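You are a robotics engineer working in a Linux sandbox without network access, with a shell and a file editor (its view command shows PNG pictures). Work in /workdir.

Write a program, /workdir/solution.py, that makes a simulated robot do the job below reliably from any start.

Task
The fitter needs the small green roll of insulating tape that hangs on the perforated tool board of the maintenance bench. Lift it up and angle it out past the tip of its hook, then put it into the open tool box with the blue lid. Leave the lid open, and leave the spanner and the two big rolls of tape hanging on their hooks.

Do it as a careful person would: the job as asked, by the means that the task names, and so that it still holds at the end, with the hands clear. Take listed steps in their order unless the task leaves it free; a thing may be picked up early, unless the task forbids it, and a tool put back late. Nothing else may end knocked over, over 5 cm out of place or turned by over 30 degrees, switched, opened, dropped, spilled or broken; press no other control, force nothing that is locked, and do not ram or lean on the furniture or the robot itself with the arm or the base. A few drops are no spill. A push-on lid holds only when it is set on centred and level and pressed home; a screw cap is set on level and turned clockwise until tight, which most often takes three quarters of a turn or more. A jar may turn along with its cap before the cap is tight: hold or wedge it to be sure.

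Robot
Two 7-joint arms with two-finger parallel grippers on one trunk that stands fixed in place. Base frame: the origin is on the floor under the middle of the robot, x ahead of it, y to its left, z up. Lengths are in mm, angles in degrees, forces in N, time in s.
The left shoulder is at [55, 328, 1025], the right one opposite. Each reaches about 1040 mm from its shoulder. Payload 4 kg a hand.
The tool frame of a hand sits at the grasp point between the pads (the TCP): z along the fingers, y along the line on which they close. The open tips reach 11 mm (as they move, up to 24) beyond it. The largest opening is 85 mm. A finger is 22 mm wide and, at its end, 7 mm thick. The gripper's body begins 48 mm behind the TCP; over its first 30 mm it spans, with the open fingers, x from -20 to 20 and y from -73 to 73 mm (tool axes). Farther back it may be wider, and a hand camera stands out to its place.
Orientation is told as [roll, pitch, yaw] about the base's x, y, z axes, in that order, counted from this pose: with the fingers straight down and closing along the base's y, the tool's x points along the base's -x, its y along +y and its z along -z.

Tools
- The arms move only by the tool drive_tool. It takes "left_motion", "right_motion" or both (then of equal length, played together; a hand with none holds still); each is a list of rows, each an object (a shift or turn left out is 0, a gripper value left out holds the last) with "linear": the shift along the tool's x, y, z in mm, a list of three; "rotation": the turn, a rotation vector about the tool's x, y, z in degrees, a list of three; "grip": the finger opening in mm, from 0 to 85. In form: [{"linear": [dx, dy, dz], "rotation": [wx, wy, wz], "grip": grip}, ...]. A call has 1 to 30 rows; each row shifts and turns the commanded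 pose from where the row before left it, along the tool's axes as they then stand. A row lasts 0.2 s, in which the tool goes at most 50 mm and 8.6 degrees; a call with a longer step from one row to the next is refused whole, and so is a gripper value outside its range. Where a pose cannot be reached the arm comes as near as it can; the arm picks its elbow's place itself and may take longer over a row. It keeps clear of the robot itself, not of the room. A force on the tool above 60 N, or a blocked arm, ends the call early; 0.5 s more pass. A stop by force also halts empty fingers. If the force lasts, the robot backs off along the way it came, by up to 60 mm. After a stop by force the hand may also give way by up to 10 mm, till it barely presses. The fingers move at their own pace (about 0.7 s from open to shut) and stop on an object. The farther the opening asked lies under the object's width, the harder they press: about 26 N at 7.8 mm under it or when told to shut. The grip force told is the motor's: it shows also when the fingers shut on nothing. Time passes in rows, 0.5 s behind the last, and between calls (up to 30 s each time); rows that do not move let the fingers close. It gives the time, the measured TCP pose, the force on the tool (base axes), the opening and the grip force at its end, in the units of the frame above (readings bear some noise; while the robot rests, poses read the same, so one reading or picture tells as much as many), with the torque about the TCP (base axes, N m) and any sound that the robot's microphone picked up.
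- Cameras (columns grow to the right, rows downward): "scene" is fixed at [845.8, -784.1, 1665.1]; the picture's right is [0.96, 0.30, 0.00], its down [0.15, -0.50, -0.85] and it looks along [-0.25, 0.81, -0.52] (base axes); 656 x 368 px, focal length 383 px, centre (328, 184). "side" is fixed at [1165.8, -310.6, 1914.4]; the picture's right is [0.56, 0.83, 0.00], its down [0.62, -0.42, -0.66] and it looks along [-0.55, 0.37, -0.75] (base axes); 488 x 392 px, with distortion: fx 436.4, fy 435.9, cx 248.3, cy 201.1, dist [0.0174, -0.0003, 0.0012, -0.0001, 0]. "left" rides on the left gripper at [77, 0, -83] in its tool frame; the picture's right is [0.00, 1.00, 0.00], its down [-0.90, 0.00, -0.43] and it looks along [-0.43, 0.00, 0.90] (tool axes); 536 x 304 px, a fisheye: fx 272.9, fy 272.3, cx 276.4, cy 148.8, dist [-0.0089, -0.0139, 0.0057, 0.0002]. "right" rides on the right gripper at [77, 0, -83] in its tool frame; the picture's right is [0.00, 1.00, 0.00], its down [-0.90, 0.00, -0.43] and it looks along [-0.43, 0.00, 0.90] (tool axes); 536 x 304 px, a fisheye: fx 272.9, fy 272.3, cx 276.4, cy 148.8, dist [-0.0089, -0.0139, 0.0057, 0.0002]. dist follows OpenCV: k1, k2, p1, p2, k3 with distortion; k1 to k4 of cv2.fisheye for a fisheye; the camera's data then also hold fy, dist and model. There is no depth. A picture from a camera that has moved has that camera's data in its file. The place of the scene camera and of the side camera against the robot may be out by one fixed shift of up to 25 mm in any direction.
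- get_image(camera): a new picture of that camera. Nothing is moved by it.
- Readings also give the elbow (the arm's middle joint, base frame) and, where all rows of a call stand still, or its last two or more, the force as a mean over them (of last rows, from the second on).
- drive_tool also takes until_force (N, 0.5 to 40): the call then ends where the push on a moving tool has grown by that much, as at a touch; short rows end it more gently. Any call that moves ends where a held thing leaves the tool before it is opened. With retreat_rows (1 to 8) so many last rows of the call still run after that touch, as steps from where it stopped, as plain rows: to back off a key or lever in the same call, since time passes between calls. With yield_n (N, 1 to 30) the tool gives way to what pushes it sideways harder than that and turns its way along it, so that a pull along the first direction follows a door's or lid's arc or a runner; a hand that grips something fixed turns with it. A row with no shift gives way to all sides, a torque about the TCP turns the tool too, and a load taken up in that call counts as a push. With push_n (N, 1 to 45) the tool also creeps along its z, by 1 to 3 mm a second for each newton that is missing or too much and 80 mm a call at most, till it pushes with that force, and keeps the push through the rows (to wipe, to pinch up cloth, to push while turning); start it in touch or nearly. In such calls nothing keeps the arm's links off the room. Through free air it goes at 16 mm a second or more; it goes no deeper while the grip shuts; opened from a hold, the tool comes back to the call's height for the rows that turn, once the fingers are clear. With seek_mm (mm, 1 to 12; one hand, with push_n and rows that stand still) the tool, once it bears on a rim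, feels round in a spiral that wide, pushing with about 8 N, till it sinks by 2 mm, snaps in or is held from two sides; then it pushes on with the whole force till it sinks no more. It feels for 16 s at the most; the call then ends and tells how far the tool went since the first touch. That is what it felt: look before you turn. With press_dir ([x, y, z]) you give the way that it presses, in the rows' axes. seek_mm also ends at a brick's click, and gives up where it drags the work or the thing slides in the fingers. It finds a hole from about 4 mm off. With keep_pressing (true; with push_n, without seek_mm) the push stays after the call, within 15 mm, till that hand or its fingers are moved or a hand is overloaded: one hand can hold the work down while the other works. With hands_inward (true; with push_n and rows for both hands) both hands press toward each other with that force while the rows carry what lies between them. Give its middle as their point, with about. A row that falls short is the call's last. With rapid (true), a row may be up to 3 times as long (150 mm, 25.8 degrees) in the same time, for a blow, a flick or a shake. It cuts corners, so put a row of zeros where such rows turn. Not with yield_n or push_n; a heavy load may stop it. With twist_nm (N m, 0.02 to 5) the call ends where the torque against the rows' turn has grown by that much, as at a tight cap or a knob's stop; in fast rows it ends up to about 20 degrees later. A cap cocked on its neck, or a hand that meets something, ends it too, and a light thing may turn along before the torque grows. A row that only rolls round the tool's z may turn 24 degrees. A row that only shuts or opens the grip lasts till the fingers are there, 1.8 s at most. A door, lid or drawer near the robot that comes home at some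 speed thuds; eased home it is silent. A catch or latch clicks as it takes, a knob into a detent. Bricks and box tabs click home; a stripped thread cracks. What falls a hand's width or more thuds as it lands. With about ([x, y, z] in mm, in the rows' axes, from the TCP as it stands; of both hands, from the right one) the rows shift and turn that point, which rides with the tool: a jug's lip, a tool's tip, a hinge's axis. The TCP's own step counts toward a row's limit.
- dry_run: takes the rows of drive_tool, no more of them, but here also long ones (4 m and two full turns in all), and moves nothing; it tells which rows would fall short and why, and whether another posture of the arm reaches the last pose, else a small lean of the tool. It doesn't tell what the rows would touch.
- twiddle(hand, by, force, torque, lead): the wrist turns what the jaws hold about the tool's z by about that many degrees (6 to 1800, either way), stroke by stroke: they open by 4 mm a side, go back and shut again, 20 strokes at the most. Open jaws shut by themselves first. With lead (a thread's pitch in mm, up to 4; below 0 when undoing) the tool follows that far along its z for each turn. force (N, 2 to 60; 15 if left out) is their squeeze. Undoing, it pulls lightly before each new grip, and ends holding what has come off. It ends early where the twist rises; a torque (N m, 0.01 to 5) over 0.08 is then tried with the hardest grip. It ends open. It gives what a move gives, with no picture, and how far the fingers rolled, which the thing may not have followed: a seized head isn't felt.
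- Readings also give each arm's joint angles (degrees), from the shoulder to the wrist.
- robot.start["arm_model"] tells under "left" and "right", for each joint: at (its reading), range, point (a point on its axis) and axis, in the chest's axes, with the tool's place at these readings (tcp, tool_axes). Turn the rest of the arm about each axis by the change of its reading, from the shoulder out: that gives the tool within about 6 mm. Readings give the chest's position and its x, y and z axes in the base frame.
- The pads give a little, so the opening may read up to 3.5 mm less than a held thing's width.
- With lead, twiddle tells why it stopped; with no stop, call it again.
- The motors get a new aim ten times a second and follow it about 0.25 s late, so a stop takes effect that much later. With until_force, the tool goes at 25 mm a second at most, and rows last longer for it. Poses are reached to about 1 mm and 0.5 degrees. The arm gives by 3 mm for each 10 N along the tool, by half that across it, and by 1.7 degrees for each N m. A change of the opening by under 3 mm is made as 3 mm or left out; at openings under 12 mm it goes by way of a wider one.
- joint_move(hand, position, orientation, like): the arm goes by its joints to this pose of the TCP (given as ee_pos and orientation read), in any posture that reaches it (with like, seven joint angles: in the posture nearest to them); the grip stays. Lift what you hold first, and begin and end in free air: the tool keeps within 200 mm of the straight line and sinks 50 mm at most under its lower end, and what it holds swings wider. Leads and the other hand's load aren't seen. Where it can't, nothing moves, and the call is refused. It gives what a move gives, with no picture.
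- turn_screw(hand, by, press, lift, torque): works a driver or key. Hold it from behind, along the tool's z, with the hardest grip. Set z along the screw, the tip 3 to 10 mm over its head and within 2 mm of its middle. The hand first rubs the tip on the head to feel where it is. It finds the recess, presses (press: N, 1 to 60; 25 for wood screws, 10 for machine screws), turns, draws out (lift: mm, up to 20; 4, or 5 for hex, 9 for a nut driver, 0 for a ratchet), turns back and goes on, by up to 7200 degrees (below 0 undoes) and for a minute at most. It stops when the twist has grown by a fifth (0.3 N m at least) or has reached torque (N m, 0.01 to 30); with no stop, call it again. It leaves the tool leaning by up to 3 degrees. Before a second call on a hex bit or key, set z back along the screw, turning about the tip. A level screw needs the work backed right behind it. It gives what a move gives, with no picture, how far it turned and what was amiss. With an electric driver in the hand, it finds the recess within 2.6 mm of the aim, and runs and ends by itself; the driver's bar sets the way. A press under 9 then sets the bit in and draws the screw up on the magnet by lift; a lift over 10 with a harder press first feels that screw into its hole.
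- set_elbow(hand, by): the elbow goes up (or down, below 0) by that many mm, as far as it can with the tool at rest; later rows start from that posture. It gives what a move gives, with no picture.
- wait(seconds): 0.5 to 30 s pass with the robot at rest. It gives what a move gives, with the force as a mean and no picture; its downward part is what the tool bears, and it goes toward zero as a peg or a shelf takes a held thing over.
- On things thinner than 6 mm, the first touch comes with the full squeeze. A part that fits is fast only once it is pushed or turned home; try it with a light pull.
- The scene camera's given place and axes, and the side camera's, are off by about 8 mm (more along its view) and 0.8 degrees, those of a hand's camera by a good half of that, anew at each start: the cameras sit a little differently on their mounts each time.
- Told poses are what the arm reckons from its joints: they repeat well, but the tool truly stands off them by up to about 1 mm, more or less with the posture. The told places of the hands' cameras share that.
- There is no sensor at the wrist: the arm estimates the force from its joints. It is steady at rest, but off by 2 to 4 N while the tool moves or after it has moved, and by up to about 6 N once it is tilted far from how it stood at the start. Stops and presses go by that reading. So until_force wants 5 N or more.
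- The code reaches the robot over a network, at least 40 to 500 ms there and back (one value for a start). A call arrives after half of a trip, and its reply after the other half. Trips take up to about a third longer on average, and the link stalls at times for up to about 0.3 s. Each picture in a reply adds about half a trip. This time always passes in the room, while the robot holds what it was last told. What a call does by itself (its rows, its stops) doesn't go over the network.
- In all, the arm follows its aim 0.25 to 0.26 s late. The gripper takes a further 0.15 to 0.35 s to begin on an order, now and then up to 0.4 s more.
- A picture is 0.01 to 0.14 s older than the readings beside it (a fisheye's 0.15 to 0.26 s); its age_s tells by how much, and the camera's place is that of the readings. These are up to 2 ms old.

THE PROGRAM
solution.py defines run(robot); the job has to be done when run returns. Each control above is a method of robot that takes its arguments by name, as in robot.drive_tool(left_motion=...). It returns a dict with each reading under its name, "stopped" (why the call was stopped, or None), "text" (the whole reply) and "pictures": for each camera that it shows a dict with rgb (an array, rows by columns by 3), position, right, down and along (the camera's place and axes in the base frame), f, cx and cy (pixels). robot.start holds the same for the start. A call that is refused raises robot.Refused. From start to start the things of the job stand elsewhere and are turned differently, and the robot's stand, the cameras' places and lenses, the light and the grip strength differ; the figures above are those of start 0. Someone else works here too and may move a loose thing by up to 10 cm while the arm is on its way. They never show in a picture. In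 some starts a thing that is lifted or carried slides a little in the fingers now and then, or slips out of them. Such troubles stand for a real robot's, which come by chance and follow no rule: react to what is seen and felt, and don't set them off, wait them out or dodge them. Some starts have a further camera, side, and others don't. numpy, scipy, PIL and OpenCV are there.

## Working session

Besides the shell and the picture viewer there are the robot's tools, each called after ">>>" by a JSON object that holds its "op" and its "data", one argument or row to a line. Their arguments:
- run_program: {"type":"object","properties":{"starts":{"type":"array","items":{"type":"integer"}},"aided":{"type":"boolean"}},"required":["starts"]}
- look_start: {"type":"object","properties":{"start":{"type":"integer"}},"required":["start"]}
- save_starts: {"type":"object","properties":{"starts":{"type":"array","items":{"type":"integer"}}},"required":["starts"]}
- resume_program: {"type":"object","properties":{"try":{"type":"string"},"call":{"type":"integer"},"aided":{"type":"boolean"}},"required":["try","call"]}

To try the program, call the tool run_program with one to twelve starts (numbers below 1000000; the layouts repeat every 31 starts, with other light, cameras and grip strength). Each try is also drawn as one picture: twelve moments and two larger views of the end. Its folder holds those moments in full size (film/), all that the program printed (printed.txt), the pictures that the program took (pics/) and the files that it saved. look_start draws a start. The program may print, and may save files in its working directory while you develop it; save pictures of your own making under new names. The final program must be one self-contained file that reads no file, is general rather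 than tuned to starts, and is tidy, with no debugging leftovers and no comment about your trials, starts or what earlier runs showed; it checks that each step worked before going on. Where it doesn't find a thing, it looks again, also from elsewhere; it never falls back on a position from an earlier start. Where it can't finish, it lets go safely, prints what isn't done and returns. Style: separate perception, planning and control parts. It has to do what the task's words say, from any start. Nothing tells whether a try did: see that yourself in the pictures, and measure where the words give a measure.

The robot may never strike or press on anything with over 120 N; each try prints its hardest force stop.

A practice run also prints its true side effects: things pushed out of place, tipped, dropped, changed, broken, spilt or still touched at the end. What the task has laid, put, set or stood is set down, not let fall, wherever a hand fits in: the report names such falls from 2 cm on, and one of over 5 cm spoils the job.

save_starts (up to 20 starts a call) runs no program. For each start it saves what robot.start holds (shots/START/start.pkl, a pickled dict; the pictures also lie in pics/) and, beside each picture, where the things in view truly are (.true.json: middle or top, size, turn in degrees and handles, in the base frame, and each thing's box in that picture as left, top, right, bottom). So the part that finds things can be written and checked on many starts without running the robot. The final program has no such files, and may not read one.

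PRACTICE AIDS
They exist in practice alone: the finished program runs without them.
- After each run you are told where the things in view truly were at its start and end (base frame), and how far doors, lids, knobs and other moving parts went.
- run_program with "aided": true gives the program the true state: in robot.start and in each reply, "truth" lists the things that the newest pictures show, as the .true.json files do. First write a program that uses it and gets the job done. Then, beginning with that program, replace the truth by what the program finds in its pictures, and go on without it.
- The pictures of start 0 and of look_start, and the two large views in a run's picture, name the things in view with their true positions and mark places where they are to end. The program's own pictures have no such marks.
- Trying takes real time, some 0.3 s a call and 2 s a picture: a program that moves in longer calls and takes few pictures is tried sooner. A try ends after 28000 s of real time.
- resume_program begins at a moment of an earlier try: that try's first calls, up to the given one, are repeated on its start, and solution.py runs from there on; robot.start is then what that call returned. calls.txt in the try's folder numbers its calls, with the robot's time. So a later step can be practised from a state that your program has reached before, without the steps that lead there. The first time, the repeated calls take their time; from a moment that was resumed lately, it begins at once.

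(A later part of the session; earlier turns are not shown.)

```bash
cd /workdir && cat src/c_plan.py
```

```text
# ------------------------------------------------------------------ planning

LEAST_BOX_GAP = 5.0       # between the hand and the box
CARRYING_THRIFT = 0.15    # merit that a degree of travel costs with the roll in the hand


@dataclass
class World:
    """What is known of the room, and how far sideways it may be off."""
    bench: Pose = None
    box: Pose = None
    bench_doubt: float = 0.0
    box_doubt: float = 0.0

    @property
    def hook(self):
        """The place of the hanging roll's middle, with the bench's axes."""
        return self.bench.shifted(HOOK_OVER_BENCH * UP)

    def inside_bench(self, points):
        """How far points lie inside the open edges of the bench top, seen from above."""
        (x0, y0, _), (x1, y1, _) = BENCH_TOP
        x, y, _ = self.bench.to_local(points).T
        return np.where(y < y1, np.min([x - x0, x1 - x, y - y0], 0), -np.inf)

    def over_box(self, point, margin):
        local = np.abs(self.box.to_local(point)[:2])
        return bool((local < [BOX_HALF_LENGTH - margin, BOX_HALF_WIDTH - margin]).all())

    def floor_under(self, point):
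        return self.bench.p[2] + BOX_FLOOR * self.over_box(point, 0)

    def blocks(self):
        """Obstacles as (frame, low corner, high corner, doubt): bench top, board, the rest."""
        found = [(self.bench, *part, self.bench_doubt) for part in (BENCH_TOP, *BENCH_FITTINGS)]
        found += [(Pose(np.zeros(3), np.eye(3)), *part, 0.0) for part in KEEP_OUT]
        x, y, z, wall = BOX_HALF_LENGTH, BOX_HALF_WIDTH, BOX_HEIGHT, BOX_WALL
        walls = (((-x, -y, 0), (wall - x, y, z)), ((x - wall, -y, 0), (x, y, z)),
                 ((-x, -y - 8, 0), (x, wall - y, z)), ((-x, y - wall, 0), (x, y + 8, z)))
        found += [(self.box, *part, self.box_doubt) for part in walls]
        return found + [(self.box @ LID, *part, self.box_doubt) for part in LID_PARTS]


class Arm:
    """Kinematics of one arm, for many postures (rows of joint angles) at once."""
    TURN_WEIGHT = 250.0   # mm that count as much as a radian
    ELBOW_BALLS, WRIST_BALLS, LINK_BALLS = slice(11, 13), slice(13, 15), 15

    def __init__(self, start, hand):
        model = start["arm_model"][hand]
        chest = Pose(np.array(start["chest position"]), np.array(start["chest axes"]).T)
        self.rest = np.array(model["at"])
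        self.low, self.high = np.array(model["range"]).T
        self.points = chest.to_base(model["point"])
        self.axes = unit(np.array(model["axis"]) @ chest.R.T)
        tool_axes = Rotation.from_matrix(np.array(model["tool_axes"]).T).as_matrix()
        self.tool = chest @ Pose(np.array(model["tcp"]), tool_axes)
        self.crosses = np.array([np.cross(np.eye(3), axis) for axis in self.axes])

    def chain(self, postures):
        """The joints' points and axes, and the tool's place and axes."""
        angles = np.radians(np.atleast_2d(postures) - self.rest)[:, :, None, None]
        turns = (np.eye(3) + np.sin(angles) * self.crosses
                 + (1 - np.cos(angles)) * (self.crosses @ self.crosses))
        spin, shift, points, axes = np.eye(3), 0.0, [], []
        for j, (point, axis) in enumerate(zip(self.points, self.axes)):
            moved = spin @ point + shift
            spin = spin @ turns[:, j]
            shift = moved - spin @ point
            points.append(np.broadcast_to(moved, shift.shape))
            axes.append(spin @ axis)
        return (np.stack(points, 1), np.stack(axes, 1),
                spin @ self.tool.p + shift, spin @ self.tool.R)

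    def pose(self, posture):
        _, _, p, R = self.chain(posture)
        return Pose(p[0], R[0])

    def within_reach(self, pose):
        return np.linalg.norm(pose.to_base(WRIST) - self.points[1], axis=-1) < 732

    def solve(self, p, R, postures, rounds):
        """Lead the postures to the tool poses by least joint motion; tell which got there."""
        postures = np.array(postures, float)
        for _ in range(rounds):
            points, axes, at_p, at_R = self.chain(postures)
            spin = Rotation.from_matrix(R @ at_R.transpose(0, 2, 1)).as_rotvec()
            error = np.c_[p - at_p, self.TURN_WEIGHT * spin]
            effect = np.concatenate(
                [np.cross(axes, at_p[:, None] - points), self.TURN_WEIGHT * axes], 2)
            damping = (25 + 0.02 * (error ** 2).sum(1))[:, None, None] * np.eye(6)
            pull = np.linalg.solve(effect.transpose(0, 2, 1) @ effect + damping, error[..., None])
            step = np.degrees(effect @ pull)[..., 0]
            step *= 25 / np.maximum(25, np.abs(step).max(1, keepdims=True))
            postures = np.clip(postures + step, self.low + 3, self.high - 3)
        return postures, np.linalg.norm(error, axis=1) < 1.5

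    def balls(self, postures, hold=None):
        """Middles and radii of balls that cover the arm: links, hand, fingers, held roll."""
        points, axes, p, R = self.chain(postures)
        shoulder, elbow, wrist = points[:, 1:2], points[:, 3:4], points[:, 5:6]
        upper = shoulder + np.linspace(0.25, 0.88, 6)[:, None] * (elbow - shoulder)
        fore = elbow + np.linspace(0.17, 0.85, 5)[:, None] * (wrist - elbow)
        sides = np.array([[-24.0], [24.0]])
        housings = [elbow + sides * axes[:, 3:4], wrist + sides * axes[:, 5:6]]
        local = hand_balls(hold)
        hand = p[:, None] + local[:, :3] @ R.transpose(0, 2, 1)
        radii = np.r_[[52] * 6, 54, 50, 46, 46, 46, 54, 54, 44, 44, local[:, 3]]
        return np.concatenate([upper, fore, *housings, hand], 1), radii

    def droop(self, middles):
        """Degrees by which the elbow is swung down from its highest place, from the balls."""
        elbow, wrist = (middles[:, part].mean(1) - self.points[1]
                        for part in (self.ELBOW_BALLS, self.WRIST_BALLS))
        plane, upright = unit(np.cross(wrist, elbow)), unit(np.cross(wrist, UP))
        return np.degrees(np.arccos(np.clip((plane * upright).sum(1), -1, 1)))

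    def base_balls(self):
        middles = self.points[1] - np.arange(0, 300, 60)[:, None] * UP
        return middles, np.full(len(middles), 55.0)


@dataclass
class Hold:
    """How the roll lies in the tool frame: its middle, and its axis away from the hand."""
    centre: np.ndarray
    axis: np.ndarray

    @staticmethod
    def slanted(slant, overreach):
        """A grip across the roll, with the fingers slanted from its axis by so many degrees
        (below 0 with the camera toward the roll's plane), and their foremost corner so far
        beyond the roll's middle plane."""
        sin, cos = abs(np.sin(np.radians(slant))), np.cos(np.radians(slant))
        axis, across = np.array([-sin, 0, cos]), np.array([cos, 0, sin])
        corner = np.array([-PAD_HALF_WIDTH, 0, FINGERTIP_REACH])
        aside = np.interp(abs(slant), (0, 35, 65), (PAD_HALF_WIDTH, 1, -6))
        mirror = [-1 if slant < 0 else 1, 1, 1]
        return Hold((corner - overreach * axis + aside * across) * mirror, axis * mirror)

    def tool_pose(self, centre, axis, lean):
        """The tool pose for a roll at centre, with the wrist on the side that lean points to."""
        own_lean = unit(np.cross(self.axis, [0, 1, 0]))
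        own = np.c_[self.axis, own_lean, np.cross(self.axis, own_lean)]
        lean = unit(lean - axis * (lean @ axis))
        R = np.c_[axis, lean, np.cross(axis, lean)] @ own.T
        return Pose(centre - R @ self.centre, R)

    def lowest(self, tool):
        """The height of the lowest point of the roll and the fingertips."""
        upright = abs(tool.R[2] @ self.axis)
        roll = (tool.to_base(self.centre)[2] - ROLL_HALF_WIDTH * upright
                - ROLL_RADIUS * np.sqrt(max(0.0, 1 - upright ** 2)))
        return min(roll, lowest_fingertip(tool))


def lowest_fingertip(tool):
    tips = grid((-PAD_HALF_WIDTH, PAD_HALF_WIDTH), (-38, 38), [FINGERTIP_REACH])
    return tool.to_base(tips)[:, 2].min()


def hand_balls(hold):
    roll = np.empty((0, 4)) if hold is None else [[*hold.centre, ROLL_RADIUS + 1]]
    return np.r_[HAND_BALLS, FINGER_BALLS, roll]


def unhooking_poses(hook, hold, lean):
    """Two poses to look from, the grip, the way off the hook, and a step back."""
    along, inward, _ = hook.R.T
    grip = hold.tool_pose(hook.p, inward, lean)
    back = -unit(grip.R[:, 2] + 0.2 * inward)
    poses = [grip.shifted(distance * back) for distance in (140, 70, 0)]
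    for out, up, tilt in UNHOOKING:
        tilting = turn(along, -tilt)
        poses.append(hold.tool_pose(hook.p - out * inward + up * UP,
                                    tilting @ inward, tilting @ lean))
    return poses + [poses[-1].shifted(60 * back)]


def lifting_poses(roll, hold, lean):
    """Two poses to look from, the grip, and the way up, for a roll that lies loose."""
    grip = hold.tool_pose(roll.centre, roll.axis, lean)
    back = -unit(grip.R[:, 2] - 0.5 * UP)
    return [grip.shifted(distance * back) for distance in (150, 70, 0, 70, 150)]


@dataclass
class Route:
    """Tool poses to pass on straight lines, and the arm's posture at each."""
    hand: str
    poses: list
    hold: Hold = None
    lean: np.ndarray = None
    merit: float = 0.0
    gap: float = 0.0
    postures: np.ndarray = None


class Planner:
    """Finds postures and paths for one arm that keep clear of the room and the robot."""
    LEVERS = np.array([1.0, 1.0, 0.7, 0.7, 0.35, 0.35, 0.12])   # how far each joint swings the arm

    def __init__(self, hand, arm, posture, hold, world, rng, other_balls):
        self.hand, self.arm, self.posture, self.hold = hand, arm, posture, hold
        self.world, self.rng, self.other_balls = world, rng, other_balls
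        frames, low, high, doubt = zip(*world.blocks())
        low, high = np.array(low, float).ravel(), np.array(high, float).ravel()
        self.block_axes = np.concatenate([frame.R for frame in frames], 1)
        self.block_middles = np.concatenate([f.p @ f.R for f in frames]) + (low + high) / 2
        self.block_halves = ((high - low) / 2
                             + np.repeat(doubt, 3) * np.linalg.norm(self.block_axes[:2], axis=0))

    # -- clearance

    def room_gaps(self, middles, radii):
        """The gap between each ball and each block."""
        beyond = np.abs(middles @ self.block_axes - self.block_middles) - self.block_halves
        x, y, z = beyond[..., 0::3], beyond[..., 1::3], beyond[..., 2::3]
        outside = np.sqrt(np.maximum(x, 0) ** 2 + np.maximum(y, 0) ** 2 + np.maximum(z, 0) ** 2)
        return outside + np.minimum(np.maximum(np.maximum(x, y), z), 0) - radii[:, None]

    @staticmethod
    def ball_gap(middles, radii, other_middles, other_radii):
        squares = ((middles ** 2).sum(-1)[..., None] + (other_middles ** 2).sum(-1)[..., None, :]
                   - 2 * middles @ np.swapaxes(other_middles, -1, -2))
        return (np.sqrt(np.maximum(squares, 0)) - radii[:, None] - other_radii).min((1, 2))

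    def gap(self, postures, at_work=False):
        """The least clearance in each posture. At work the hand is let near bench and board,
        and the links get more room, since the arm then picks its elbow's place itself.
        A drooping elbow counts as little clearance, because the arm does not keep to it."""
        links, tips = Arm.LINK_BALLS, Arm.LINK_BALLS + len(HAND_BALLS)
        middles, radii = self.arm.balls(postures, self.hold)
        room = self.room_gaps(middles, radii)
        if at_work:
            room[:, tips:, :2] = np.inf
            room[:, links:, 0] = 3 * (room[:, links:, 0] - BOX_FLOOR)
            room[:, links:, 1] += self.world.bench_doubt
            room[:, :links] -= 8
        hand = middles[:, links:], radii[links:]
        return np.min([room.min((1, 2)), 2.5 * (90 - self.arm.droop(middles)),
                       self.ball_gap(middles, radii, *self.other_balls) - 15,
                       self.ball_gap(*hand, *self.arm.base_balls()) - 15,
                       self.ball_gap(*hand, middles[:, :4], radii[:4]) - 15], 0)

    def ease(self, postures):
        """Degrees that the joints have in reserve, the elbow's against a stretched arm."""
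        reserve = np.minimum(postures - self.arm.low, self.arm.high - postures)
        reserve[:, 3] = np.minimum(reserve[:, 3], (postures[:, 3] - 12) * 0.6)
        return reserve.min(1)

    @classmethod
    def distance(cls, postures, other):
        return np.linalg.norm((postures - other) * cls.LEVERS, axis=-1)

    # -- routes of straight lines

    def rank(self, routes, seeds, thrift=0.05, enough_gap=35.0):
        """Give the routes (all of one length) postures; return the workable ones, best first."""
        if not routes:
            return []
        places = np.array([[pose.p for pose in route.poses] for route in routes])
        axes = np.array([[pose.R for pose in route.poses] for route in routes])
        which = np.repeat(np.arange(len(routes)), seeds)
        first = self.rng.uniform(0.8 * self.arm.low, 0.8 * self.arm.high, (len(which), 7))
        first[:, 3] = self.rng.uniform(40, 110, len(which))
        first[::seeds] = self.posture
        first, keep = self.arm.solve(places[which, 0], axes[which, 0], first, 40)
        trail, gap, ease = first[:, None], self.gap(first, True), self.ease(first)
        swing = np.zeros(len(first))
        for k in range(1, places.shape[1] + 1):
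            keep = keep & (gap > 0) & (ease > 4) & (swing < 40)
            which, trail, gap, ease, swing = (a[keep] for a in (which, trail, gap, ease, swing))
            if k == places.shape[1] or not len(which):
                break
            after, keep = self.arm.solve(places[which, k], axes[which, k], trail[:, -1], 7)
            gap, ease = np.minimum(gap, self.gap(after, True)), np.minimum(ease, self.ease(after))
            swing = np.maximum(swing, np.abs(after - trail[:, -1]).max(1))
            trail = np.concatenate([trail, after[:, None]], 1)
        merit = (np.array([route.merit for route in routes])[which]
                 + np.minimum(gap, enough_gap) + 2 * np.minimum(gap - 15, 0) + np.minimum(ease, 22)
                 - 0.5 * np.maximum(swing, 15) - thrift * self.distance(trail[:, 0], self.posture))
        return [replace(routes[which[i]], postures=trail[i], merit=merit[i], gap=gap[i])
                for i in np.argsort(-merit)]

    def hook_routes(self):
        """Ways to take the roll from its hook."""
        hook, routes = self.world.hook, []
        for slant in range(35, 66, 5):
            hold = Hold.slanted(slant, overreach=9.0)
            for rise, side in grid(range(-30, 31, 10), (-1, 1)):
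                lean = hook.R @ [side * np.cos(np.radians(rise)), 0, np.sin(np.radians(rise))]
                poses = unhooking_poses(hook, hold, lean)
                if all(map(self.arm.within_reach, poses)):
                    merit = -0.4 * (slant - 35) - 0.25 * abs(rise)
                    routes.append(Route(self.hand, poses, hold, lean, merit))
        return self.rank(routes, seeds=30)

    def lifting_routes(self, roll):
        """Ways to take up a roll that lies or stands loose."""
        across = unit(np.cross(roll.axis, [0.6, 0.8, 0] if abs(roll.axis[2]) > 0.7 else UP))
        floor, routes = self.world.floor_under(roll.centre), []
        for slant in (-25, -12, 0, 12, 24, 35, 45, 55, 62):
            hold = Hold.slanted(slant, overreach=7.0)
            for sign, heading in grid((1, -1), range(0, 360, 10)):
                lean = turn(roll.axis, heading) @ across
                poses = lifting_poses(Roll(roll.centre, sign * roll.axis), hold, lean)
                if (poses[2].R[2, 2] < -0.45 and all(map(self.arm.within_reach, poses))
                        and lowest_fingertip(poses[2]) > floor + 1):
                    merit = -0.2 * abs(slant - 12) - 30 * abs(poses[2].R[2, 1])
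                    routes.append(Route(self.hand, poses, hold, lean, merit))
        return self.rank(routes, seeds=8)

    def laying_routes(self, spots, thrift=CARRYING_THRIFT):
        """Ways to lower the held roll onto one of the spots, so that it settles but little."""
        hold, balls = self.hold, hand_balls(self.hold)
        heights = np.array([170, 128, 85, 42, 0])
        routes = []
        for yaw, pitch, bank in grid(range(0, 360, 15), (-12, 0, 12, 22, 30, 38), range(-20, 21, 10)):
            lean, aside, _ = turn(UP, yaw).T
            tilting = turn(aside, -pitch) @ turn(lean, bank)
            pose = hold.tool_pose(np.zeros(3), -tilting @ UP, tilting @ lean)
            pose = pose.shifted(-hold.lowest(pose) * UP)
            settling = pose.to_base(hold.centre)[2] - ROLL_HALF_WIDTH
            near = spots[self.arm.within_reach(pose.shifted(spots + heights[0] * UP))
                         & self.arm.within_reach(pose.shifted(spots))]
            if settling > 18 or not len(near):
                continue
            middles = pose.to_base(balls[:, :3]) + heights[:, None, None] * UP + near[:, None, None]
            gaps = self.room_gaps(middles, balls[:, 3])[..., 1:].min((1, 2, 3))
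            routes += [Route(self.hand, [pose.shifted(spot + height * UP) for height in heights],
                             hold, merit=-0.7 * settling, gap=gap)
                       for spot, gap in zip(near, gaps) if gap > 0]
        routes.sort(key=lambda r: -(r.merit + min(r.gap, 35) + self.rng.uniform(0, 15)))
        return self.rank(routes[:200], 8, thrift) or self.rank(routes[200:900], 8, thrift)

    def box_routes(self, thrift=CARRYING_THRIFT):
        spots = grid(range(-140, 141, 35), range(-48, 49, 12), [BOX_FLOOR])
        routes = self.laying_routes(self.world.box.to_base(spots), thrift)
        return [route for route in routes if route.gap > LEAST_BOX_GAP]

    def bench_routes(self, taker):
        """Ways to lay the roll on a free part of the bench, if possible within easy reach of
        the arm that is to take it."""
        spots = self.world.bench.to_base(grid(range(-390, 121, 45), range(-570, -99, 45), [0]))
        x, y, _ = self.world.box.to_local(spots).T
        spots = spots[(np.abs(x) > BOX_HALF_LENGTH + 90) | (y < -BOX_HALF_WIDTH - 90)
                      | (y > BOX_HALF_WIDTH + 210)]
        reach = np.linalg.norm(spots[:, :2] - taker.points[1, :2], axis=1)
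        for farthest in (660, 760, 860, np.inf):
            routes = self.laying_routes(spots[(reach > 300) & (reach < farthest)])
            if routes and (routes[0].gap > 20 or farthest == np.inf):
                return routes
        return []

    def viewpoints(self, eye, mount, points, toward, cone, distances, tried):
        """Poses that show the points to the hand camera (a View; its place in the tool frame),
        from within a cone about toward, and away from the places already tried."""
        target, routes = points.mean(0), []
        for _ in range(500):
            spread = np.tan(np.radians(cone)) * np.sqrt(self.rng.uniform())
            outward = unit(toward + spread * unit(np.cross(toward, self.rng.normal(size=3))))
            distance = self.rng.uniform(*distances)
            right = unit(np.cross(outward, self.rng.normal(size=3)))
            axes = np.c_[right, np.cross(-outward, right), -outward] @ turn([1, 0, 0], -9)
            camera = Pose(target + distance * outward, axes)
            column, row = (eye.project_local(camera.to_local(points)) / eye.size).T
            shown = np.mean((np.abs(column - 0.5) < 0.44) & (row > 0.04) & (row < 0.62))
            pose = camera @ mount.inverse()
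            if (shown > 0.6 and self.arm.within_reach(pose)
                    and all(np.linalg.norm(camera.p - place) > 130 for place in tried)):
                merit = 80 * (shown - 1) - 0.04 * distance + 25 * outward @ toward
                routes.append(Route(self.hand, [pose], merit=merit))
        return self.rank(routes, seeds=3, thrift=0.25, enough_gap=50)

    def parking(self, busy_middles, busy_radii):
        """Routes, best first, to postures that are out of the way of the other arm's work."""
        around = np.array([self.posture, self.arm.rest])[self.rng.integers(2, size=2000)]
        spreads = self.rng.uniform(5, 40, (len(around), 1))
        tries = np.clip(around + spreads * self.rng.normal(size=around.shape),
                        self.arm.low + 15, self.arm.high - 15)
        middles, radii = self.arm.balls(tries)
        apart = self.ball_gap(middles, radii, busy_middles, busy_radii)
        merit = (np.minimum(apart, 130) + 2 * np.minimum(self.gap(tries), 60)
                 - 0.4 * self.distance(tries, self.posture))
        merit[middles[..., 2].min(1) < BENCH_HEIGHT + 120] = -np.inf
        return [Route(self.hand, [self.arm.pose(tries[k])], postures=tries[k, None])
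                for k in np.argsort(-merit)[:30]]

    # -- paths in joint space

    def between(self, a, b):
        return np.linspace(a, b, int(self.distance(a, b) / 1.3) + 2)

    def path_to(self, goal):
        """Postures that lead to the goal on straight lines in joint space, or None.
        Clearance is weighed against length; the roll is carried over the bench top."""
        ends = np.array([self.posture, goal])
        end_gaps = self.gap(ends) - 2
        end_inside = self.world.inside_bench(self.arm.chain(ends)[2]).min() - 10
        best, least = None, np.inf
        for wanted, growth, toll in ((70, 2.0, 0), (45, 1.2, 20), (28, 0.7, 70), (12, 0.4, 200)):
            def free(postures):
                near_ends = end_gaps + growth * self.distance(postures[:, None], ends)
                good = self.gap(postures) >= np.minimum(wanted, near_ends.min(1))
                if self.hold is not None:
                    inside = self.world.inside_bench(self.arm.chain(postures)[2])
                    good &= inside >= min(2 * wanted, end_inside)
                return good

            if toll + self.distance(*ends) > least:
                break
            path = self.search(ends, free, rounds=350 if best is not None else 350 + 8 * toll)
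            if path is not None:
                path = np.array(self.shorten(path, free))
                cost = toll + self.distance(path[1:], path[:-1]).sum()
                if cost < least:
                    best, least = path, cost
        return None if best is None else self.legs(best)

    def search(self, ends, free, rounds):
        """Grow a tree of free moves from either end until they meet."""
        def grow(tree, target, longest):
            nodes, parents = tree
            nearest = int(np.argmin(self.distance(np.array(nodes), target)))
            line = self.between(nodes[nearest], target)
            good = free(line[:longest])
            count = len(good) if good.all() else int(np.argmin(good))
            if count > 1:
                nodes.append(line[count - 1])
                parents.append(nearest)
            return count == len(line), count > 1

        def branch(tree):
            nodes, parents = tree
            chain = [len(nodes) - 1]
            while chain[-1] > 0:
                chain.append(parents[chain[-1]])
            return [nodes[k] for k in chain]

        if free(self.between(*ends)).all():
            return list(ends)
        trees = [([end], [0]) for end in ends]
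        for k in range(rounds):
            one, other = trees[k % 2], trees[1 - k % 2]
            target = (ends[0] + self.rng.uniform() * (ends[1] - ends[0])
                      + self.rng.normal(size=7) * min(15 + k / 8, 70))
            target = np.clip(target, self.arm.low + 6, self.arm.high - 6)
            if grow(one, target, 20)[1] and grow(other, one[0][-1], None)[0]:
                return branch(trees[0])[::-1] + branch(trees[1])[1:]
        return None

    def shorten(self, path, free):
        for _ in range(60):
            if len(path) < 3:
                break
            i, j = np.sort(self.rng.choice(len(path) - 1, 2, replace=False))
            a, b = (path[k] + self.rng.uniform() * (path[k + 1] - path[k]) for k in (i, j))
            if free(self.between(a, b)).all():
                path = path[:i + 1] + [a, b] + path[j + 1:]
        kept = [0]
        while kept[-1] < len(path) - 1:
            kept.append(next((k for k in range(len(path) - 1, kept[-1] + 1, -1)
                              if free(self.between(path[kept[-1]], path[k])).all()), kept[-1] + 1))
        return [path[k] for k in kept]

    def legs(self, path):
        """Cut the path's lines until the tool goes nearly straight on each."""
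        stops = []
        for a, b in zip(path, path[1:]):
            places = self.arm.chain(np.linspace(a, b, 15))[2]
            bow = np.linalg.norm(places - np.linspace(places[0], places[-1], 15), axis=1).max()
            sag = min(places[0, 2], places[-1, 2]) - places[:, 2].min()
            straight = bow < 55 and sag < 25 and np.abs(a - b).max() < 90
            stops += [b] if straight else self.legs([a, (a + b) / 2, b])
        return stops


def onward_merit(taking, layings):
    """What it is worth that one of the layings can follow this way of taking the roll."""
    if not layings:
        return 0.0
    carried = Planner.distance(np.array([route.postures[0] for route in layings]), taking.postures[-1])
    return 60 + np.max([route.merit for route in layings] - CARRYING_THRIFT * carried)


def varied(routes, count=3):
    """For each arm, the first few routes that begin in clearly different postures."""
    kept = []
    for route in routes:
        others = [other.postures[0] for other in kept if other.hand == route.hand]
        if len(others) < count and all(Planner.distance(other, route.postures[0]) > 30
                                       for other in others):
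            kept.append(route)
    return kept
```

```bash
cd /workdir && cat src/d_control.py src/e_job.py
```

```text
# ------------------------------------------------------------------- control

class Control:
    """Moves the arms and keeps the newest readings."""

    def __init__(self, robot):
        self.robot, self.readings = robot, robot.start

    def call(self, name, **arguments):
        try:
            reply = getattr(self.robot, name)(**arguments)
        except self.robot.Refused as refusal:
            raise Refusal(f"{name} was refused: {refusal}") from None
        if "left_ee_pos" in reply:
            self.readings = reply
        return reply

    def pose(self, hand):
        turning = Rotation.from_euler("xyz", self.readings[hand + "_orientation"], degrees=True)
        return Pose(np.array(self.readings[hand + "_ee_pos"]), turning.as_matrix() @ FINGERS_DOWN)

    def posture(self, hand):
        return np.array(self.readings[hand + "_joint angles"])

    def opening(self, hand):
        return self.readings[hand + "_opening"]

    def force(self, hand):
        return np.array(self.readings[hand + "_wrist_force"])

    def settle(self):
        self.call("wait", seconds=0.5)

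    def picture(self, camera):
        return self.call("get_image", camera=camera)["pictures"][camera]

    def grip(self, hand, opening):
        self.call("drive_tool", **{hand + "_motion": [{"grip": opening}, {}, {}]})

    def glide(self, hand, poses, step=20.0, angle=4.0, until_force=None):
        """Pass the poses on straight lines; tell why the move was stopped, or None."""
        at, rows = self.pose(hand), []
        for goal in poses:
            for pose in at.line_to(goal, step, angle):
                rows.append({"linear": at.to_local(pose.p).tolist(),
                             "rotation": at.turn_to(pose).tolist()})
                at = pose
        guard = {} if until_force is None else {"until_force": until_force}
        for first in range(0, len(rows), 30):
            motion = {hand + "_motion": rows[first:first + 30]}
            stopped = self.call("drive_tool", **motion, **guard)["stopped"]
            if stopped:
                return stopped
        return None

    def swing(self, hand, pose, posture):
        """Go by the joints; tell why the move was stopped, or None."""
        angles = Rotation.from_matrix(pose.R @ FINGERS_DOWN).as_euler("xyz", degrees=True)
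        return self.call("joint_move", hand=hand, position=pose.p.tolist(),
                         orientation=angles.tolist(), like=posture.tolist())["stopped"]


# ----------------------------------------------------------------------- job

OPEN, SQUEEZE, LET_GO = 85.0, 48.0, 76.0     # openings asked for
HELD_OPENINGS = (54.0, 66.0)                 # openings read with the roll between the pads
ROUGH_DOUBT, FINE_DOUBT = 45.0, 5.0          # of the fixed cameras, and of the hand cameras
MOST_SETBACKS = 14


class Job:
    """Looks, plans and moves step by step, and checks each step."""

    def __init__(self, robot):
        self.control = Control(robot)
        self.arms = {hand: Arm(robot.start, hand) for hand in HANDS}
        self.fixed_cameras = [name for name in robot.start["pictures"] if name not in HANDS]
        self.eyes = {hand: View(robot.start["pictures"][hand]) for hand in HANDS}
        self.mounts = {hand: self.control.pose(hand).inverse() @ self.eyes[hand].camera
                       for hand in HANDS}
        self.camera_shifts, self.last_views, self.box_as_seen = {}, {}, {}
        self.holds = dict.fromkeys(HANDS)
        self.off_hook = self.fallen = False
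        self.world = World()
        self.rng = np.random.default_rng(0)

    # -- moving

    def balls(self, hand):
        """The balls that cover an arm as it stands, with its base."""
        middles, radii = self.arms[hand].balls(self.control.posture(hand), self.holds[hand])
        base_middles, base_radii = self.arms[hand].base_balls()
        return np.r_[middles[0], base_middles], np.r_[radii, base_radii]

    def planner(self, hand, hold=None, alone=False):
        """A planner for the arm as it stands; alone, it counts on the other one making way."""
        other = other_hand(hand)
        return Planner(hand, self.arms[hand], self.control.posture(hand), hold or self.holds[hand],
                       self.world, self.rng,
                       self.arms[other].base_balls() if alone else self.balls(other))

    def swing(self, hand, posture, halvings=2):
        """Go one leg of a path; tell whether the arm then stands as planned."""
        arm = self.arms[hand]
        try:
            stopped = self.control.swing(hand, arm.pose(posture), posture)
        except Refusal:
            halves = (self.control.posture(hand) + posture) / 2, posture
            return halvings > 0 and all(self.swing(hand, half, halvings - 1) for half in halves)
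        self.check_grip(hand)
        if stopped:
            self.doubt_box()
            raise Trouble(f"the {hand} arm was stopped on its way: {stopped}")
        reached = self.control.posture(hand)
        (planned_balls, reached_balls), _ = arm.balls([posture, reached])
        return (np.abs(reached - posture).max() < 45
                and np.linalg.norm(reached_balls - planned_balls, axis=1).max() < 25)

    def travel(self, route):
        """Take the arm to the route's beginning on a clear path; tell whether it got there."""
        for _ in range(3):
            stops = self.planner(route.hand).path_to(route.postures[0])
            if stops is None:
                return False
            if all(self.swing(route.hand, stop) for stop in stops):
                return True
        return False

    def make_way(self, route):
        """Move the other arm aside if it is near the route; tell whether the route is free."""
        other = other_hand(route.hand)
        middles, radii = self.arms[route.hand].balls(route.postures)

        def room():
            return Planner.ball_gap(middles, radii, *self.balls(other)).min()

        if room() < 65:
            busy = middles.reshape(-1, 3), np.tile(radii, len(middles))
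            any(self.travel(parking) for parking in varied(self.planner(other).parking(*busy)))
        return room() > 35

    def begin(self, routes):
        """Go to the beginning of the best route that can be got to, and return that route."""
        for route in varied(routes):
            if self.make_way(route) and self.travel(route):
                return route
        raise Trouble("there is no clear way for the arm")

    def holder(self):
        return next((hand for hand in HANDS if self.holds[hand] is not None), None)

    def check_grip(self, hand):
        low, high = HELD_OPENINGS
        if self.holds[hand] is not None and not low < self.control.opening(hand) < high:
            self.holds[hand], self.fallen = None, True
            raise Trouble("the roll has slipped out of the fingers")

    # -- looking

    def view(self, camera, picture=None):
        """A new picture; that of a hand camera with its place set right by the pads."""
        middles, radii = (np.concatenate(part) for part in zip(*map(self.balls, HANDS)))
        view = View(picture or self.control.picture(camera), (middles, radii + 3))
        if camera in self.camera_shifts:
            shift = self.control.pose(camera).R @ self.camera_shifts[camera]
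            view.camera = view.camera.shifted(shift)
        self.last_views[camera] = view
        return view

    def hand_view(self, hand):
        """A picture from a hand at rest; with open fingers it also tells the camera's place."""
        self.control.settle()
        picture, opening = self.control.picture(hand), self.control.opening(hand)
        if opening > OPEN - 2:
            shift = camera_shift(View(picture), self.control.pose(hand), opening)
            if shift is not None:
                self.camera_shifts[hand] = shift
        return self.view(hand, picture)

    def look(self, points, toward, cone, distances, recognise, places=1):
        """Show the points to a hand camera, from so many places at most, until recognise
        finds something in the view; return that, or None."""
        tried = []
        for _ in range(places):
            routes = [route for hand in HANDS for route in self.planner(hand).viewpoints(
                self.eyes[hand], self.mounts[hand], points, toward, cone, distances, tried)]
            view = self.hand_view(self.begin(sorted(routes, key=lambda r: -r.merit)).hand)
            found = recognise(view)
            if found is not None:
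                return found
            tried.append(view.camera.p)
        return None

    def vantages(self):
        """Sets of views: those at the start, and then those with the arm on the fixed cameras'
        side lifting its hand and turning aside step by step, feeling its way."""
        pictures = self.control.robot.start["pictures"]
        yield [self.view(name, picture) for name, picture in pictures.items()]
        outlook = np.mean([pictures[name]["position"] for name in self.fixed_cameras], 0)
        hand = min(HANDS, key=lambda h: np.linalg.norm(self.control.pose(h).p - outlook))
        home, shoulder = self.control.pose(hand), self.arms[hand].points[1]
        wrist, outward = home.to_base(WRIST) + 40 * UP - shoulder, np.sign(shoulder[1])
        for pitch, yaw in ((0, 0), (35, 0), (35, 25), (55, 0), (55, -20)):
            aside = turn(UP, outward * yaw)
            R = aside @ turn([0, 1, 0], -pitch) @ home.R
            if self.control.glide(hand, [Pose(shoulder + aside @ wrist - R @ WRIST, R)], until_force=10):
                return
            if pitch:
                yield [self.hand_view(hand)] + [self.view(name) for name in self.fixed_cameras]

    def survey(self):
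        """Find the bench and the box roughly, without going near them."""
        bench = None
        for views in self.vantages():
            bench = bench or find_bench(views)
            box = bench and find_box(views, bench)
            if box:
                self.world = World(bench, box, ROUGH_DOUBT, ROUGH_DOUBT)
                return
        raise Trouble("the roll or the tool box was not found")

    def hanging_roll(self, view, reach, doubt):
        """Measure the roll on its hook and set the bench frame by it; None if it isn't there."""
        hook = self.world.hook
        roll = fit_roll(view, hook.p, reach, hook.R[:, 1], axis_doubt=4)
        if roll is None or abs(roll.centre[2] - hook.p[2]) > 20:
            return None
        place = np.r_[roll.centre[:2], self.world.bench.p[2]]
        self.world = replace(self.world, bench=Pose(place, hook.R), bench_doubt=doubt)
        return Pose(roll.centre, hook.R)

    def inspect_hook(self):
        hook = self.world.hook
        points = hook.to_base(grid((-70, 70), [0], (-70, 70)))
        return self.look(points, -hook.R[:, 1], 58, (300, 520),
                         lambda view: self.hanging_roll(view, 110, 2 * FINE_DOUBT), places=2)

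    def measured_box(self, view):
        """The box's pose from a hand camera's view; or None, with a new rough place noted."""
        box, seen = fit_box(view, self.world.box, ROUGH_DOUBT + 15)
        if seen < 0.5:
            views = [view] + [self.view(name) for name in self.fixed_cameras]
            self.world = replace(self.world, box=find_box(views, self.world.bench) or self.world.box)
            box, seen = fit_box(view, self.world.box, 50)
        return box if seen >= 0.5 else None

    def inspect_box(self):
        """Measure the box with a hand camera, and note how the fixed cameras see it: now or,
        where the arm hides it, just before."""
        box, earlier = self.world.box, dict(self.last_views)
        points = (box @ LID).to_base(grid((-200, 0, 200), (0, 208), (-50, 0)))
        box = self.look(points, unit(UP - 0.25 * box.R[:, 1]), 50, (330, 560), self.measured_box, 2)
        if box is None:
            raise Trouble("the tool box is not seen well")
        self.world = replace(self.world, box=box, box_doubt=FINE_DOUBT)
        for name in self.fixed_cameras:
            fits = [fit_box(view, box, 50) for view in (self.view(name), earlier[name])]
            self.box_as_seen[name] = max(fits, key=lambda fit: min(fit[1], 0.4))[0]

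    def doubt_box(self, rough_place=None):
        self.world = replace(self.world, box=rough_place or self.world.box, box_doubt=ROUGH_DOUBT)
        self.box_as_seen = {}

    def box_has_moved(self):
        """Ask the fixed cameras; where they see it elsewhere, take that as a rough place."""
        for name, before in self.box_as_seen.items():
            now, box = moved_box(self.view(name), before), self.world.box
            if now is not None:
                self.doubt_box(Pose.upright(box.p + now.p - before.p, box.yaw + now.yaw - before.yaw))
                return True
        return False

    def know_box(self):
        if self.world.box_doubt > FINE_DOUBT or self.box_has_moved():
            self.inspect_box()

    def inspect_hold(self, hand):
        """See how the roll lies in the fingers now."""
        view, tool, hold = self.hand_view(hand), self.control.pose(hand), self.holds[hand]
        self.check_grip(hand)
        roll = fit_roll(view, tool.to_base(hold.centre), 35, tool.R @ hold.axis, axis_doubt=15)
        if roll is not None:
            axis = tool.R.T @ roll.axis
            self.holds[hand] = Hold(tool.to_local(roll.centre), axis * np.sign(axis @ hold.axis))
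        return self.holds[hand]

    def inspect_loose_roll(self, place):
        points = place + grid((-60, 60), (-60, 60), [0])
        return self.look(points, UP, 50, (260, 480), lambda view: fit_roll(view, place, 130), 2)

    def find_loose_roll(self):
        """Measure the roll where it has come to lie, on the bench or in the box."""
        areas = self.world.bench.to_base(grid((-250, 100, 400), (-100, -480), [0]))
        for area in (None, self.world.box.p, *areas):
            try:
                if area is None:
                    views = [self.view(name) for name in (*self.fixed_cameras, *HANDS)]
                else:
                    points = area + grid((-130, 130), (-130, 130), [0])
                    views = [self.look(points, UP, 45, (400, 650), lambda view: view)]
                for place in loose_sightings(views, self.world):
                    roll = self.inspect_loose_roll(place)
                    if roll is not None:
                        return roll
            except Trouble as trouble:
                print(f"While looking for the roll: {trouble}.")
        self.off_hook = False
        raise Trouble("the roll was not found")

    # -- taking

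    def go_for_roll(self, routes_of):
        """Go with open fingers to where the best way to take the roll begins, and return it.
        A way from which the same arm gets on into the box easily is better."""
        choices = []
        for hand in HANDS:
            planner = self.planner(hand, alone=True)
            takings = routes_of(planner)
            for hold in list({id(route.hold): route.hold for route in takings}.values())[:2]:
                layings = self.planner(hand, hold, alone=True).box_routes(thrift=0)
                choices += [replace(route, merit=route.merit + onward_merit(route, layings))
                            for route in takings if route.hold is hold]
        if not choices:
            raise Trouble("the roll is out of reach")
        route = self.begin(sorted(choices, key=lambda r: -r.merit))
        if self.control.opening(route.hand) < OPEN - 2:
            self.control.grip(route.hand, OPEN)
        if self.box_has_moved():
            raise Trouble("the tool box has been moved")
        return route

    def seize(self, route, poses):
        """From the nearer pose to look from, go around the roll and grip it."""
        hand = route.hand
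        stopped = self.control.glide(hand, [poses[2]], step=5, until_force=8)
        if not stopped:
            self.control.grip(hand, SQUEEZE)
            low, high = HELD_OPENINGS
            if low < self.control.opening(hand) < high:
                self.holds[hand], self.fallen = route.hold, False
                return
            self.control.grip(hand, OPEN)
        self.control.glide(hand, [poses[1], poses[0]], step=10)
        raise Trouble(f"the fingers did not get hold of the roll: {stopped or 'wrong width'}")

    def take_from_hook(self):
        route = self.go_for_roll(Planner.hook_routes)
        hand = route.hand
        for reach in (45, 20):
            hook = self.hanging_roll(self.hand_view(hand), reach, FINE_DOUBT)
            if hook is None:
                raise Trouble("the roll is not seen on its hook")
            poses = unhooking_poses(hook, route.hold, route.lean)
            if reach > 20 and self.control.glide(hand, poses[1:2], step=12):
                raise Trouble("the hand was stopped on its way to the hook")
        self.seize(route, [pose.shifted(1.5 * UP) for pose in poses])
        self.unhook(hand, poses)

    def unhook(self, hand, poses):
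        """Lift the roll and angle it out; where it catches, give way to the hook and go on."""
        grip, way_out = poses[2], poses[3:-1]
        done, relief = 0, 0.0
        for _ in range(4):
            before = self.control.force(hand)
            ahead = [pose.shifted(relief * UP) for pose in way_out[done:]]
            stopped = self.control.glide(hand, ahead, step=4, angle=2.5, until_force=8)
            if self.control.opening(hand) < HELD_OPENINGS[0]:
                self.control.grip(hand, OPEN)
                self.control.glide(hand, poses[:1], step=10)
                self.check_grip(hand)
            if not stopped:
                self.off_hook = True
                self.control.glide(hand, poses[-1:], step=12)
                self.check_grip(hand)
                return
            at = self.control.pose(hand).p - relief * UP
            done = max(0, int(np.argmin([np.linalg.norm(pose.p - at) for pose in way_out])) - 1)
            relief += 3.5 * np.sign(self.control.force(hand)[2] - before[2])
        self.control.glide(hand, way_out[done::-1] + [grip], step=4, angle=2.5, until_force=15)
        self.control.grip(hand, OPEN)
        self.holds[hand] = None
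        self.control.glide(hand, [poses[1], poses[0]], step=10)
        raise Trouble("the roll caught on its hook and was hung back")

    def take_up(self, roll):
        self.off_hook = True
        height = self.world.floor_under(roll.centre)
        roll = resting(roll, roll.axis, height)
        route = self.go_for_roll(lambda planner: planner.lifting_routes(roll))
        hand, sense = route.hand, route.poses[2].R @ route.hold.axis
        for reach in (45, 25):
            seen = fit_roll(self.hand_view(hand), roll.centre, reach, roll.axis)
            if seen is None:
                raise Trouble("the roll is no longer where it lay")
            roll = resting(seen, sense, height)
            poses = lifting_poses(roll, route.hold, route.lean)
            if reach > 25 and self.control.glide(hand, poses[1:2], step=12):
                raise Trouble("the hand was stopped on its way to the roll")
        self.seize(route, poses)
        self.control.glide(hand, poses[3:], step=12)
        self.check_grip(hand)

    # -- laying

    def lay(self, route):
        """From the route's beginning lower the roll till it touches, let go and rise again;
        return the place where it was let go."""
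        hand, top, bottom = route.hand, route.poses[0], route.poses[-1]
        floor = route.hold.lowest(bottom)
        hold = self.inspect_hold(hand)
        if np.linalg.norm(hold.centre - route.hold.centre) > 8 or hold.axis @ route.hold.axis < 0.98:
            raise Trouble("the roll has shifted in the fingers")
        bottom = bottom.shifted((floor - hold.lowest(bottom)) * UP)
        stopped = self.control.glide(hand, [bottom.shifted(10 * UP)], step=6, until_force=8)
        if not stopped:
            self.control.glide(hand, [bottom.shifted(-8 * UP)], step=1.2, until_force=5)
        arrived = self.control.pose(hand).p[2] < bottom.p[2] + 15
        if arrived:
            self.control.grip(hand, LET_GO)
            self.holds[hand] = None
        self.control.glide(hand, [self.control.pose(hand).shifted(25 * UP)], step=6)
        self.control.glide(hand, [top], step=15)
        self.check_grip(hand)
        if not arrived:
            self.doubt_box()
            raise Trouble(f"the hand was stopped on its way down: {stopped}")
        self.control.grip(hand, OPEN)
        return bottom.to_base(hold.centre)

    def lay_on_bench(self, hand):
        routes = self.planner(hand, alone=True).bench_routes(self.arms[other_hand(hand)])
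        if not routes:
            raise Trouble("there is no free place on the bench")
        return self.lay(self.begin(routes))

    def deliver(self, hand):
        """Lay the roll into the box; where this hold can't, on the bench to take it anew."""
        self.know_box()
        self.inspect_hold(hand)
        routes = self.planner(hand, alone=True).box_routes()
        if not routes:
            return self.lay_on_bench(hand)
        route = self.begin(routes)
        if self.box_has_moved():
            raise Trouble("the tool box has been moved")
        return self.lay(route)

    def let_go_safely(self):
        for _ in range(3):
            try:
                if self.holder() is not None:
                    self.lay_on_bench(self.holder())
            except Trouble as trouble:
                print(f"While putting the roll down: {trouble}.")

    # -- the whole

    def lies_in_box(self, roll):
        self.know_box()
        return self.world.over_box(roll.centre, 15) and roll.centre[2] < self.world.box.p[2] + 70

    def advance(self):
        """Do what is next; tell whether the roll is seen to lie in the box. One that has
        fallen into the box is taken up and set down, if the hand gets at it."""
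        hand = self.holder()
        if hand is not None:
            place = self.deliver(hand)
            roll = fit_roll(self.hand_view(hand), place, 90) or self.find_loose_roll()
        elif not self.off_hook and self.inspect_hook():
            self.know_box()
            self.take_from_hook()
            return False
        else:
            self.know_box()
            roll = self.find_loose_roll()
        if self.lies_in_box(roll) and not self.fallen:
            return True
        self.fallen = False
        self.take_up(roll)
        return False

    def do(self):
        self.survey()
        setbacks = 0
        for _ in range(2 * MOST_SETBACKS):
            try:
                if self.advance():
                    return
            except Trouble as trouble:
                print(f"Setback: {trouble}.")
                setbacks += 1
                if setbacks == MOST_SETBACKS:
                    break
        self.let_go_safely()
        raise Trouble("too many setbacks")


def other_hand(hand):
    return HANDS[hand == "left"]


def run(robot):
    try:
        Job(robot).do()
        print("Done: the roll lies in the tool box.")
    except Trouble as trouble:
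        print(f"Not done: the roll is not in the tool box ({trouble}).")
```

```bash
cd /workdir && cat debug.py droptest.py noside.py showlog.py; python3 showlog.py runs/014_start61 | tail -60
```

```text
# ======== development hooks ========
import pickle, functools, time, traceback
np.set_printoptions(precision=1, suppress=True, linewidth=200)
ALWAYS_NO_SIDE = False
LOG = []; TRUTH = {}; JOB = [None]
def _truth(reply, clock):
    for t in reply.get('truth') or []:
        old = TRUTH.get(t['name'])
        if t['name'] == 'tool box' and old and np.abs(np.array(old['centre']) - t['centre']).max() > 1:
            print('   !! BOX MOVED', clock, old['centre'], old['yaw'], '->', t['centre'], t['yaw'])
        TRUTH[t['name']] = t
_call = Control.call
def call(self, name, **a):
    if not TRUTH: _truth(self.robot.start, 0)
    try: r = _call(self, name, **a)
    except Refusal as e: print('   REFUSED', str(e)[:150]); raise
    _truth(r, self.readings['clock']); R = self.readings
    if name == 'get_image':
        LOG.append(dict(cam=a['camera'], pic=r['pictures'][a['camera']], truth=dict(TRUTH), stack=[f.name for f in traceback.extract_stack()], read={k: v for k, v in R.items() if k not in ('pictures', 'text', 'truth')}))
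    elif name != 'wait':
        h = a.get('hand') or ('left' if 'left_motion' in a else 'right')
        dev = ' dq %.1f' % np.abs(self.posture(h) - a['like']).max() if 'like' in a else ''
        print('   %.1f %s %s' % (R['clock'], name[:5], h[0]), self.pose(h).p, 'q', self.posture(h).round(), 'F', self.force(h), 'o', self.opening(h), dev, 'gap %.0f' % JOB[0].planner(h).gap(self.posture(h))[0] if JOB[0].world.box else '', r['stopped'] or '', r.get('sound') or '')
    return r
Control.call = call
def _wrap(name):
    f = getattr(Job, name)
    @functools.wraps(f)
    def g(self, *a, **k):
        JOB[0] = self
        if name in ('seize', 'lay'): r = a[0]; print(name, r.hand, 'gap %.0f merit %.0f' % (r.gap, r.merit), 'slant %.0f' % np.degrees(np.arccos(r.hold.axis[2])), 'z', r.poses[2].R[:, 2] * 10, 'qend', r.postures[-1].round())
        out = f(self, *a, **k); w = self.world; t = TRUTH.get('insulating tape'); b = TRUTH.get('tool box'); m = ''
        if name == 'hanging_roll' and out is None: m = 'None'
        elif name == 'hanging_roll': m = ('err %s yaw %.1f' % (w.bench.R.T @ (out.p - t['centre']), wrapped(w.bench.yaw - t['yaw'] + 170)) if t else str(out.p)) + ' shifts %s' % self.camera_shifts
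        if name in ('survey', 'inspect_box'): m = 'box err %s %.1f' % (turn(UP, b['yaw']).T[:2] @ (w.box.p - b['centre']), wrapped(w.box.yaw - b['yaw'])) if b else '%s %.1f' % (w.box.p, w.box.yaw)
        if name == 'inspect_hold': m = 'c %s ax %s' % (out.centre, out.axis * 10) + (' true %s' % self.control.pose(a[0]).to_local(t['centre']) if t else '')
        if name in ('box_has_moved', 'find_loose_roll', 'inspect_loose_roll'): m = str(out)
        if name == 'lay' and t: m = 'true %s tilt %s' % (t['centre'], t['tilt'])
        if m: print(name, m)
        return out
    setattr(Job, name, g)
for _n in 'survey hanging_roll inspect_box inspect_hold box_has_moved seize lay find_loose_roll inspect_loose_roll'.split(): _wrap(_n)
_run = run
def run(robot):
    import sys
    out = sys.stdout
    class Tee:
        def __init__(s): s.f = open('full.txt', 'w')
        def write(s, x):
            s.f.write(x); s.f.flush()
            if x.startswith(('Setback', 'Done', 'Not done', 'While')): out.write(x + '\n')
        def flush(s): out.flush()
    sys.stdout = Tee()
    import zlib
    if (ALWAYS_NO_SIDE or zlib.crc32(robot.start['pictures']['scene']['rgb'].tobytes()) % 2) and 'side' in robot.start['pictures']:
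        del robot.start['pictures']['side']; print('NO SIDE')
    try: _run(robot)
    finally:
        sys.stdout = out
        pickle.dump(LOG, open('log.pkl', 'wb'))
ALWAYS_NO_SIDE = True
_lay = Job.lay; _dropped = []
def lay(self, route):
    if not _dropped:
        _dropped.append(1); self.control.grip(route.hand, OPEN); self.control.grip(route.hand, SQUEEZE); self.check_grip(route.hand)
    return _lay(self, route)
Job.lay = lay
ALWAYS_NO_SIDE = True
import pickle,sys,cv2,numpy as np
from dev import *
L=pickle.load(open(sys.argv[1]+'/log.pkl','rb')); idx=list(map(int,sys.argv[2:]))
if not idx:
    for i,e in enumerate(L): print(i,e['cam'],e['read']['clock'],[s for s in e['stack'][-9:] if s not in('call','picture','g','view','hand_view','<listcomp>')][-3:],e['truth'].get('insulating tape',{}).get('centre'))
else:
    cv2.imwrite('view/log.png',montage([bgr(L[i]['pic'],0.8) for i in idx],2 if len(idx)<7 else 3,1.0 if len(idx)>2 else 1.4,[f"{i} {L[i]['cam']} {L[i]['read']['clock']}" for i in idx]))
0 right 13.4 ['do', 'survey', 'vantages'] [782.0, 220.0, 1220.0]
1 scene 13.4 ['do', 'survey', 'vantages'] [782.0, 220.0, 1220.0]
2 right 31.2 ['advance', 'inspect_hook', 'look'] [782.0, 220.0, 1220.0]
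3 right 38.0 ['know_box', 'inspect_box', 'look'] [782.0, 220.0, 1220.0]
4 scene 38.0 ['advance', 'know_box', 'inspect_box'] [782.0, 220.0, 1220.0]
5 scene 47.3 ['take_from_hook', 'go_for_roll', 'box_has_moved'] [782.0, 220.0, 1220.0]
6 right 48.9 ['do', 'advance', 'take_from_hook'] [782.0, 220.0, 1220.0]
7 right 52.4 ['do', 'advance', 'take_from_hook'] [782.0, 220.0, 1220.0]
8 scene 65.7 ['deliver', 'know_box', 'box_has_moved'] [751.0, 106.0, 1261.0]
9 right 67.3 ['advance', 'deliver', 'inspect_hold'] [751.0, 106.0, 1261.0]
10 scene 71.6 ['advance', 'deliver', 'box_has_moved'] [867.0, -318.0, 1011.0]
11 scene 76.2 ['advance', 'know_box', 'box_has_moved'] [863.0, -316.0, 833.0]
12 scene 76.2 ['do', 'advance', 'find_loose_roll'] [863.0, -316.0, 833.0]
13 left 76.2 ['do', 'advance', 'find_loose_roll'] [863.0, -316.0, 833.0]
14 right 76.2 ['do', 'advance', 'find_loose_roll'] [863.0, -316.0, 833.0]
15 right 83.7 ['find_loose_roll', 'inspect_loose_roll', 'look'] [863.0, -316.0, 833.0]
16 scene 83.7 ['lies_in_box', 'know_box', 'box_has_moved'] [863.0, -316.0, 833.0]
17 scene 93.4 ['take_up', 'go_for_roll', 'box_has_moved'] [863.0, -316.0, 833.0]
18 right 95.0 ['do', 'advance', 'take_up'] [863.0, -316.0, 833.0]
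19 right 98.7 ['do', 'advance', 'take_up'] [863.0, -316.0, 833.0]
20 scene 109.9 ['advance', 'know_box', 'box_has_moved'] [795.0, -271.0, 833.0]
21 scene 109.9 ['do', 'advance', 'find_loose_roll'] [795.0, -271.0, 833.0]
22 left 109.9 ['do', 'advance', 'find_loose_roll'] [795.0, -271.0, 833.0]
23 right 109.9 ['do', 'advance', 'find_loose_roll'] [795.0, -271.0, 833.0]
24 right 119.0 ['find_loose_roll', 'inspect_loose_roll', 'look'] [795.0, -271.0, 833.0]
25 scene 119.0 ['lies_in_box', 'know_box', 'box_has_moved'] [795.0, -271.0, 833.0]
```

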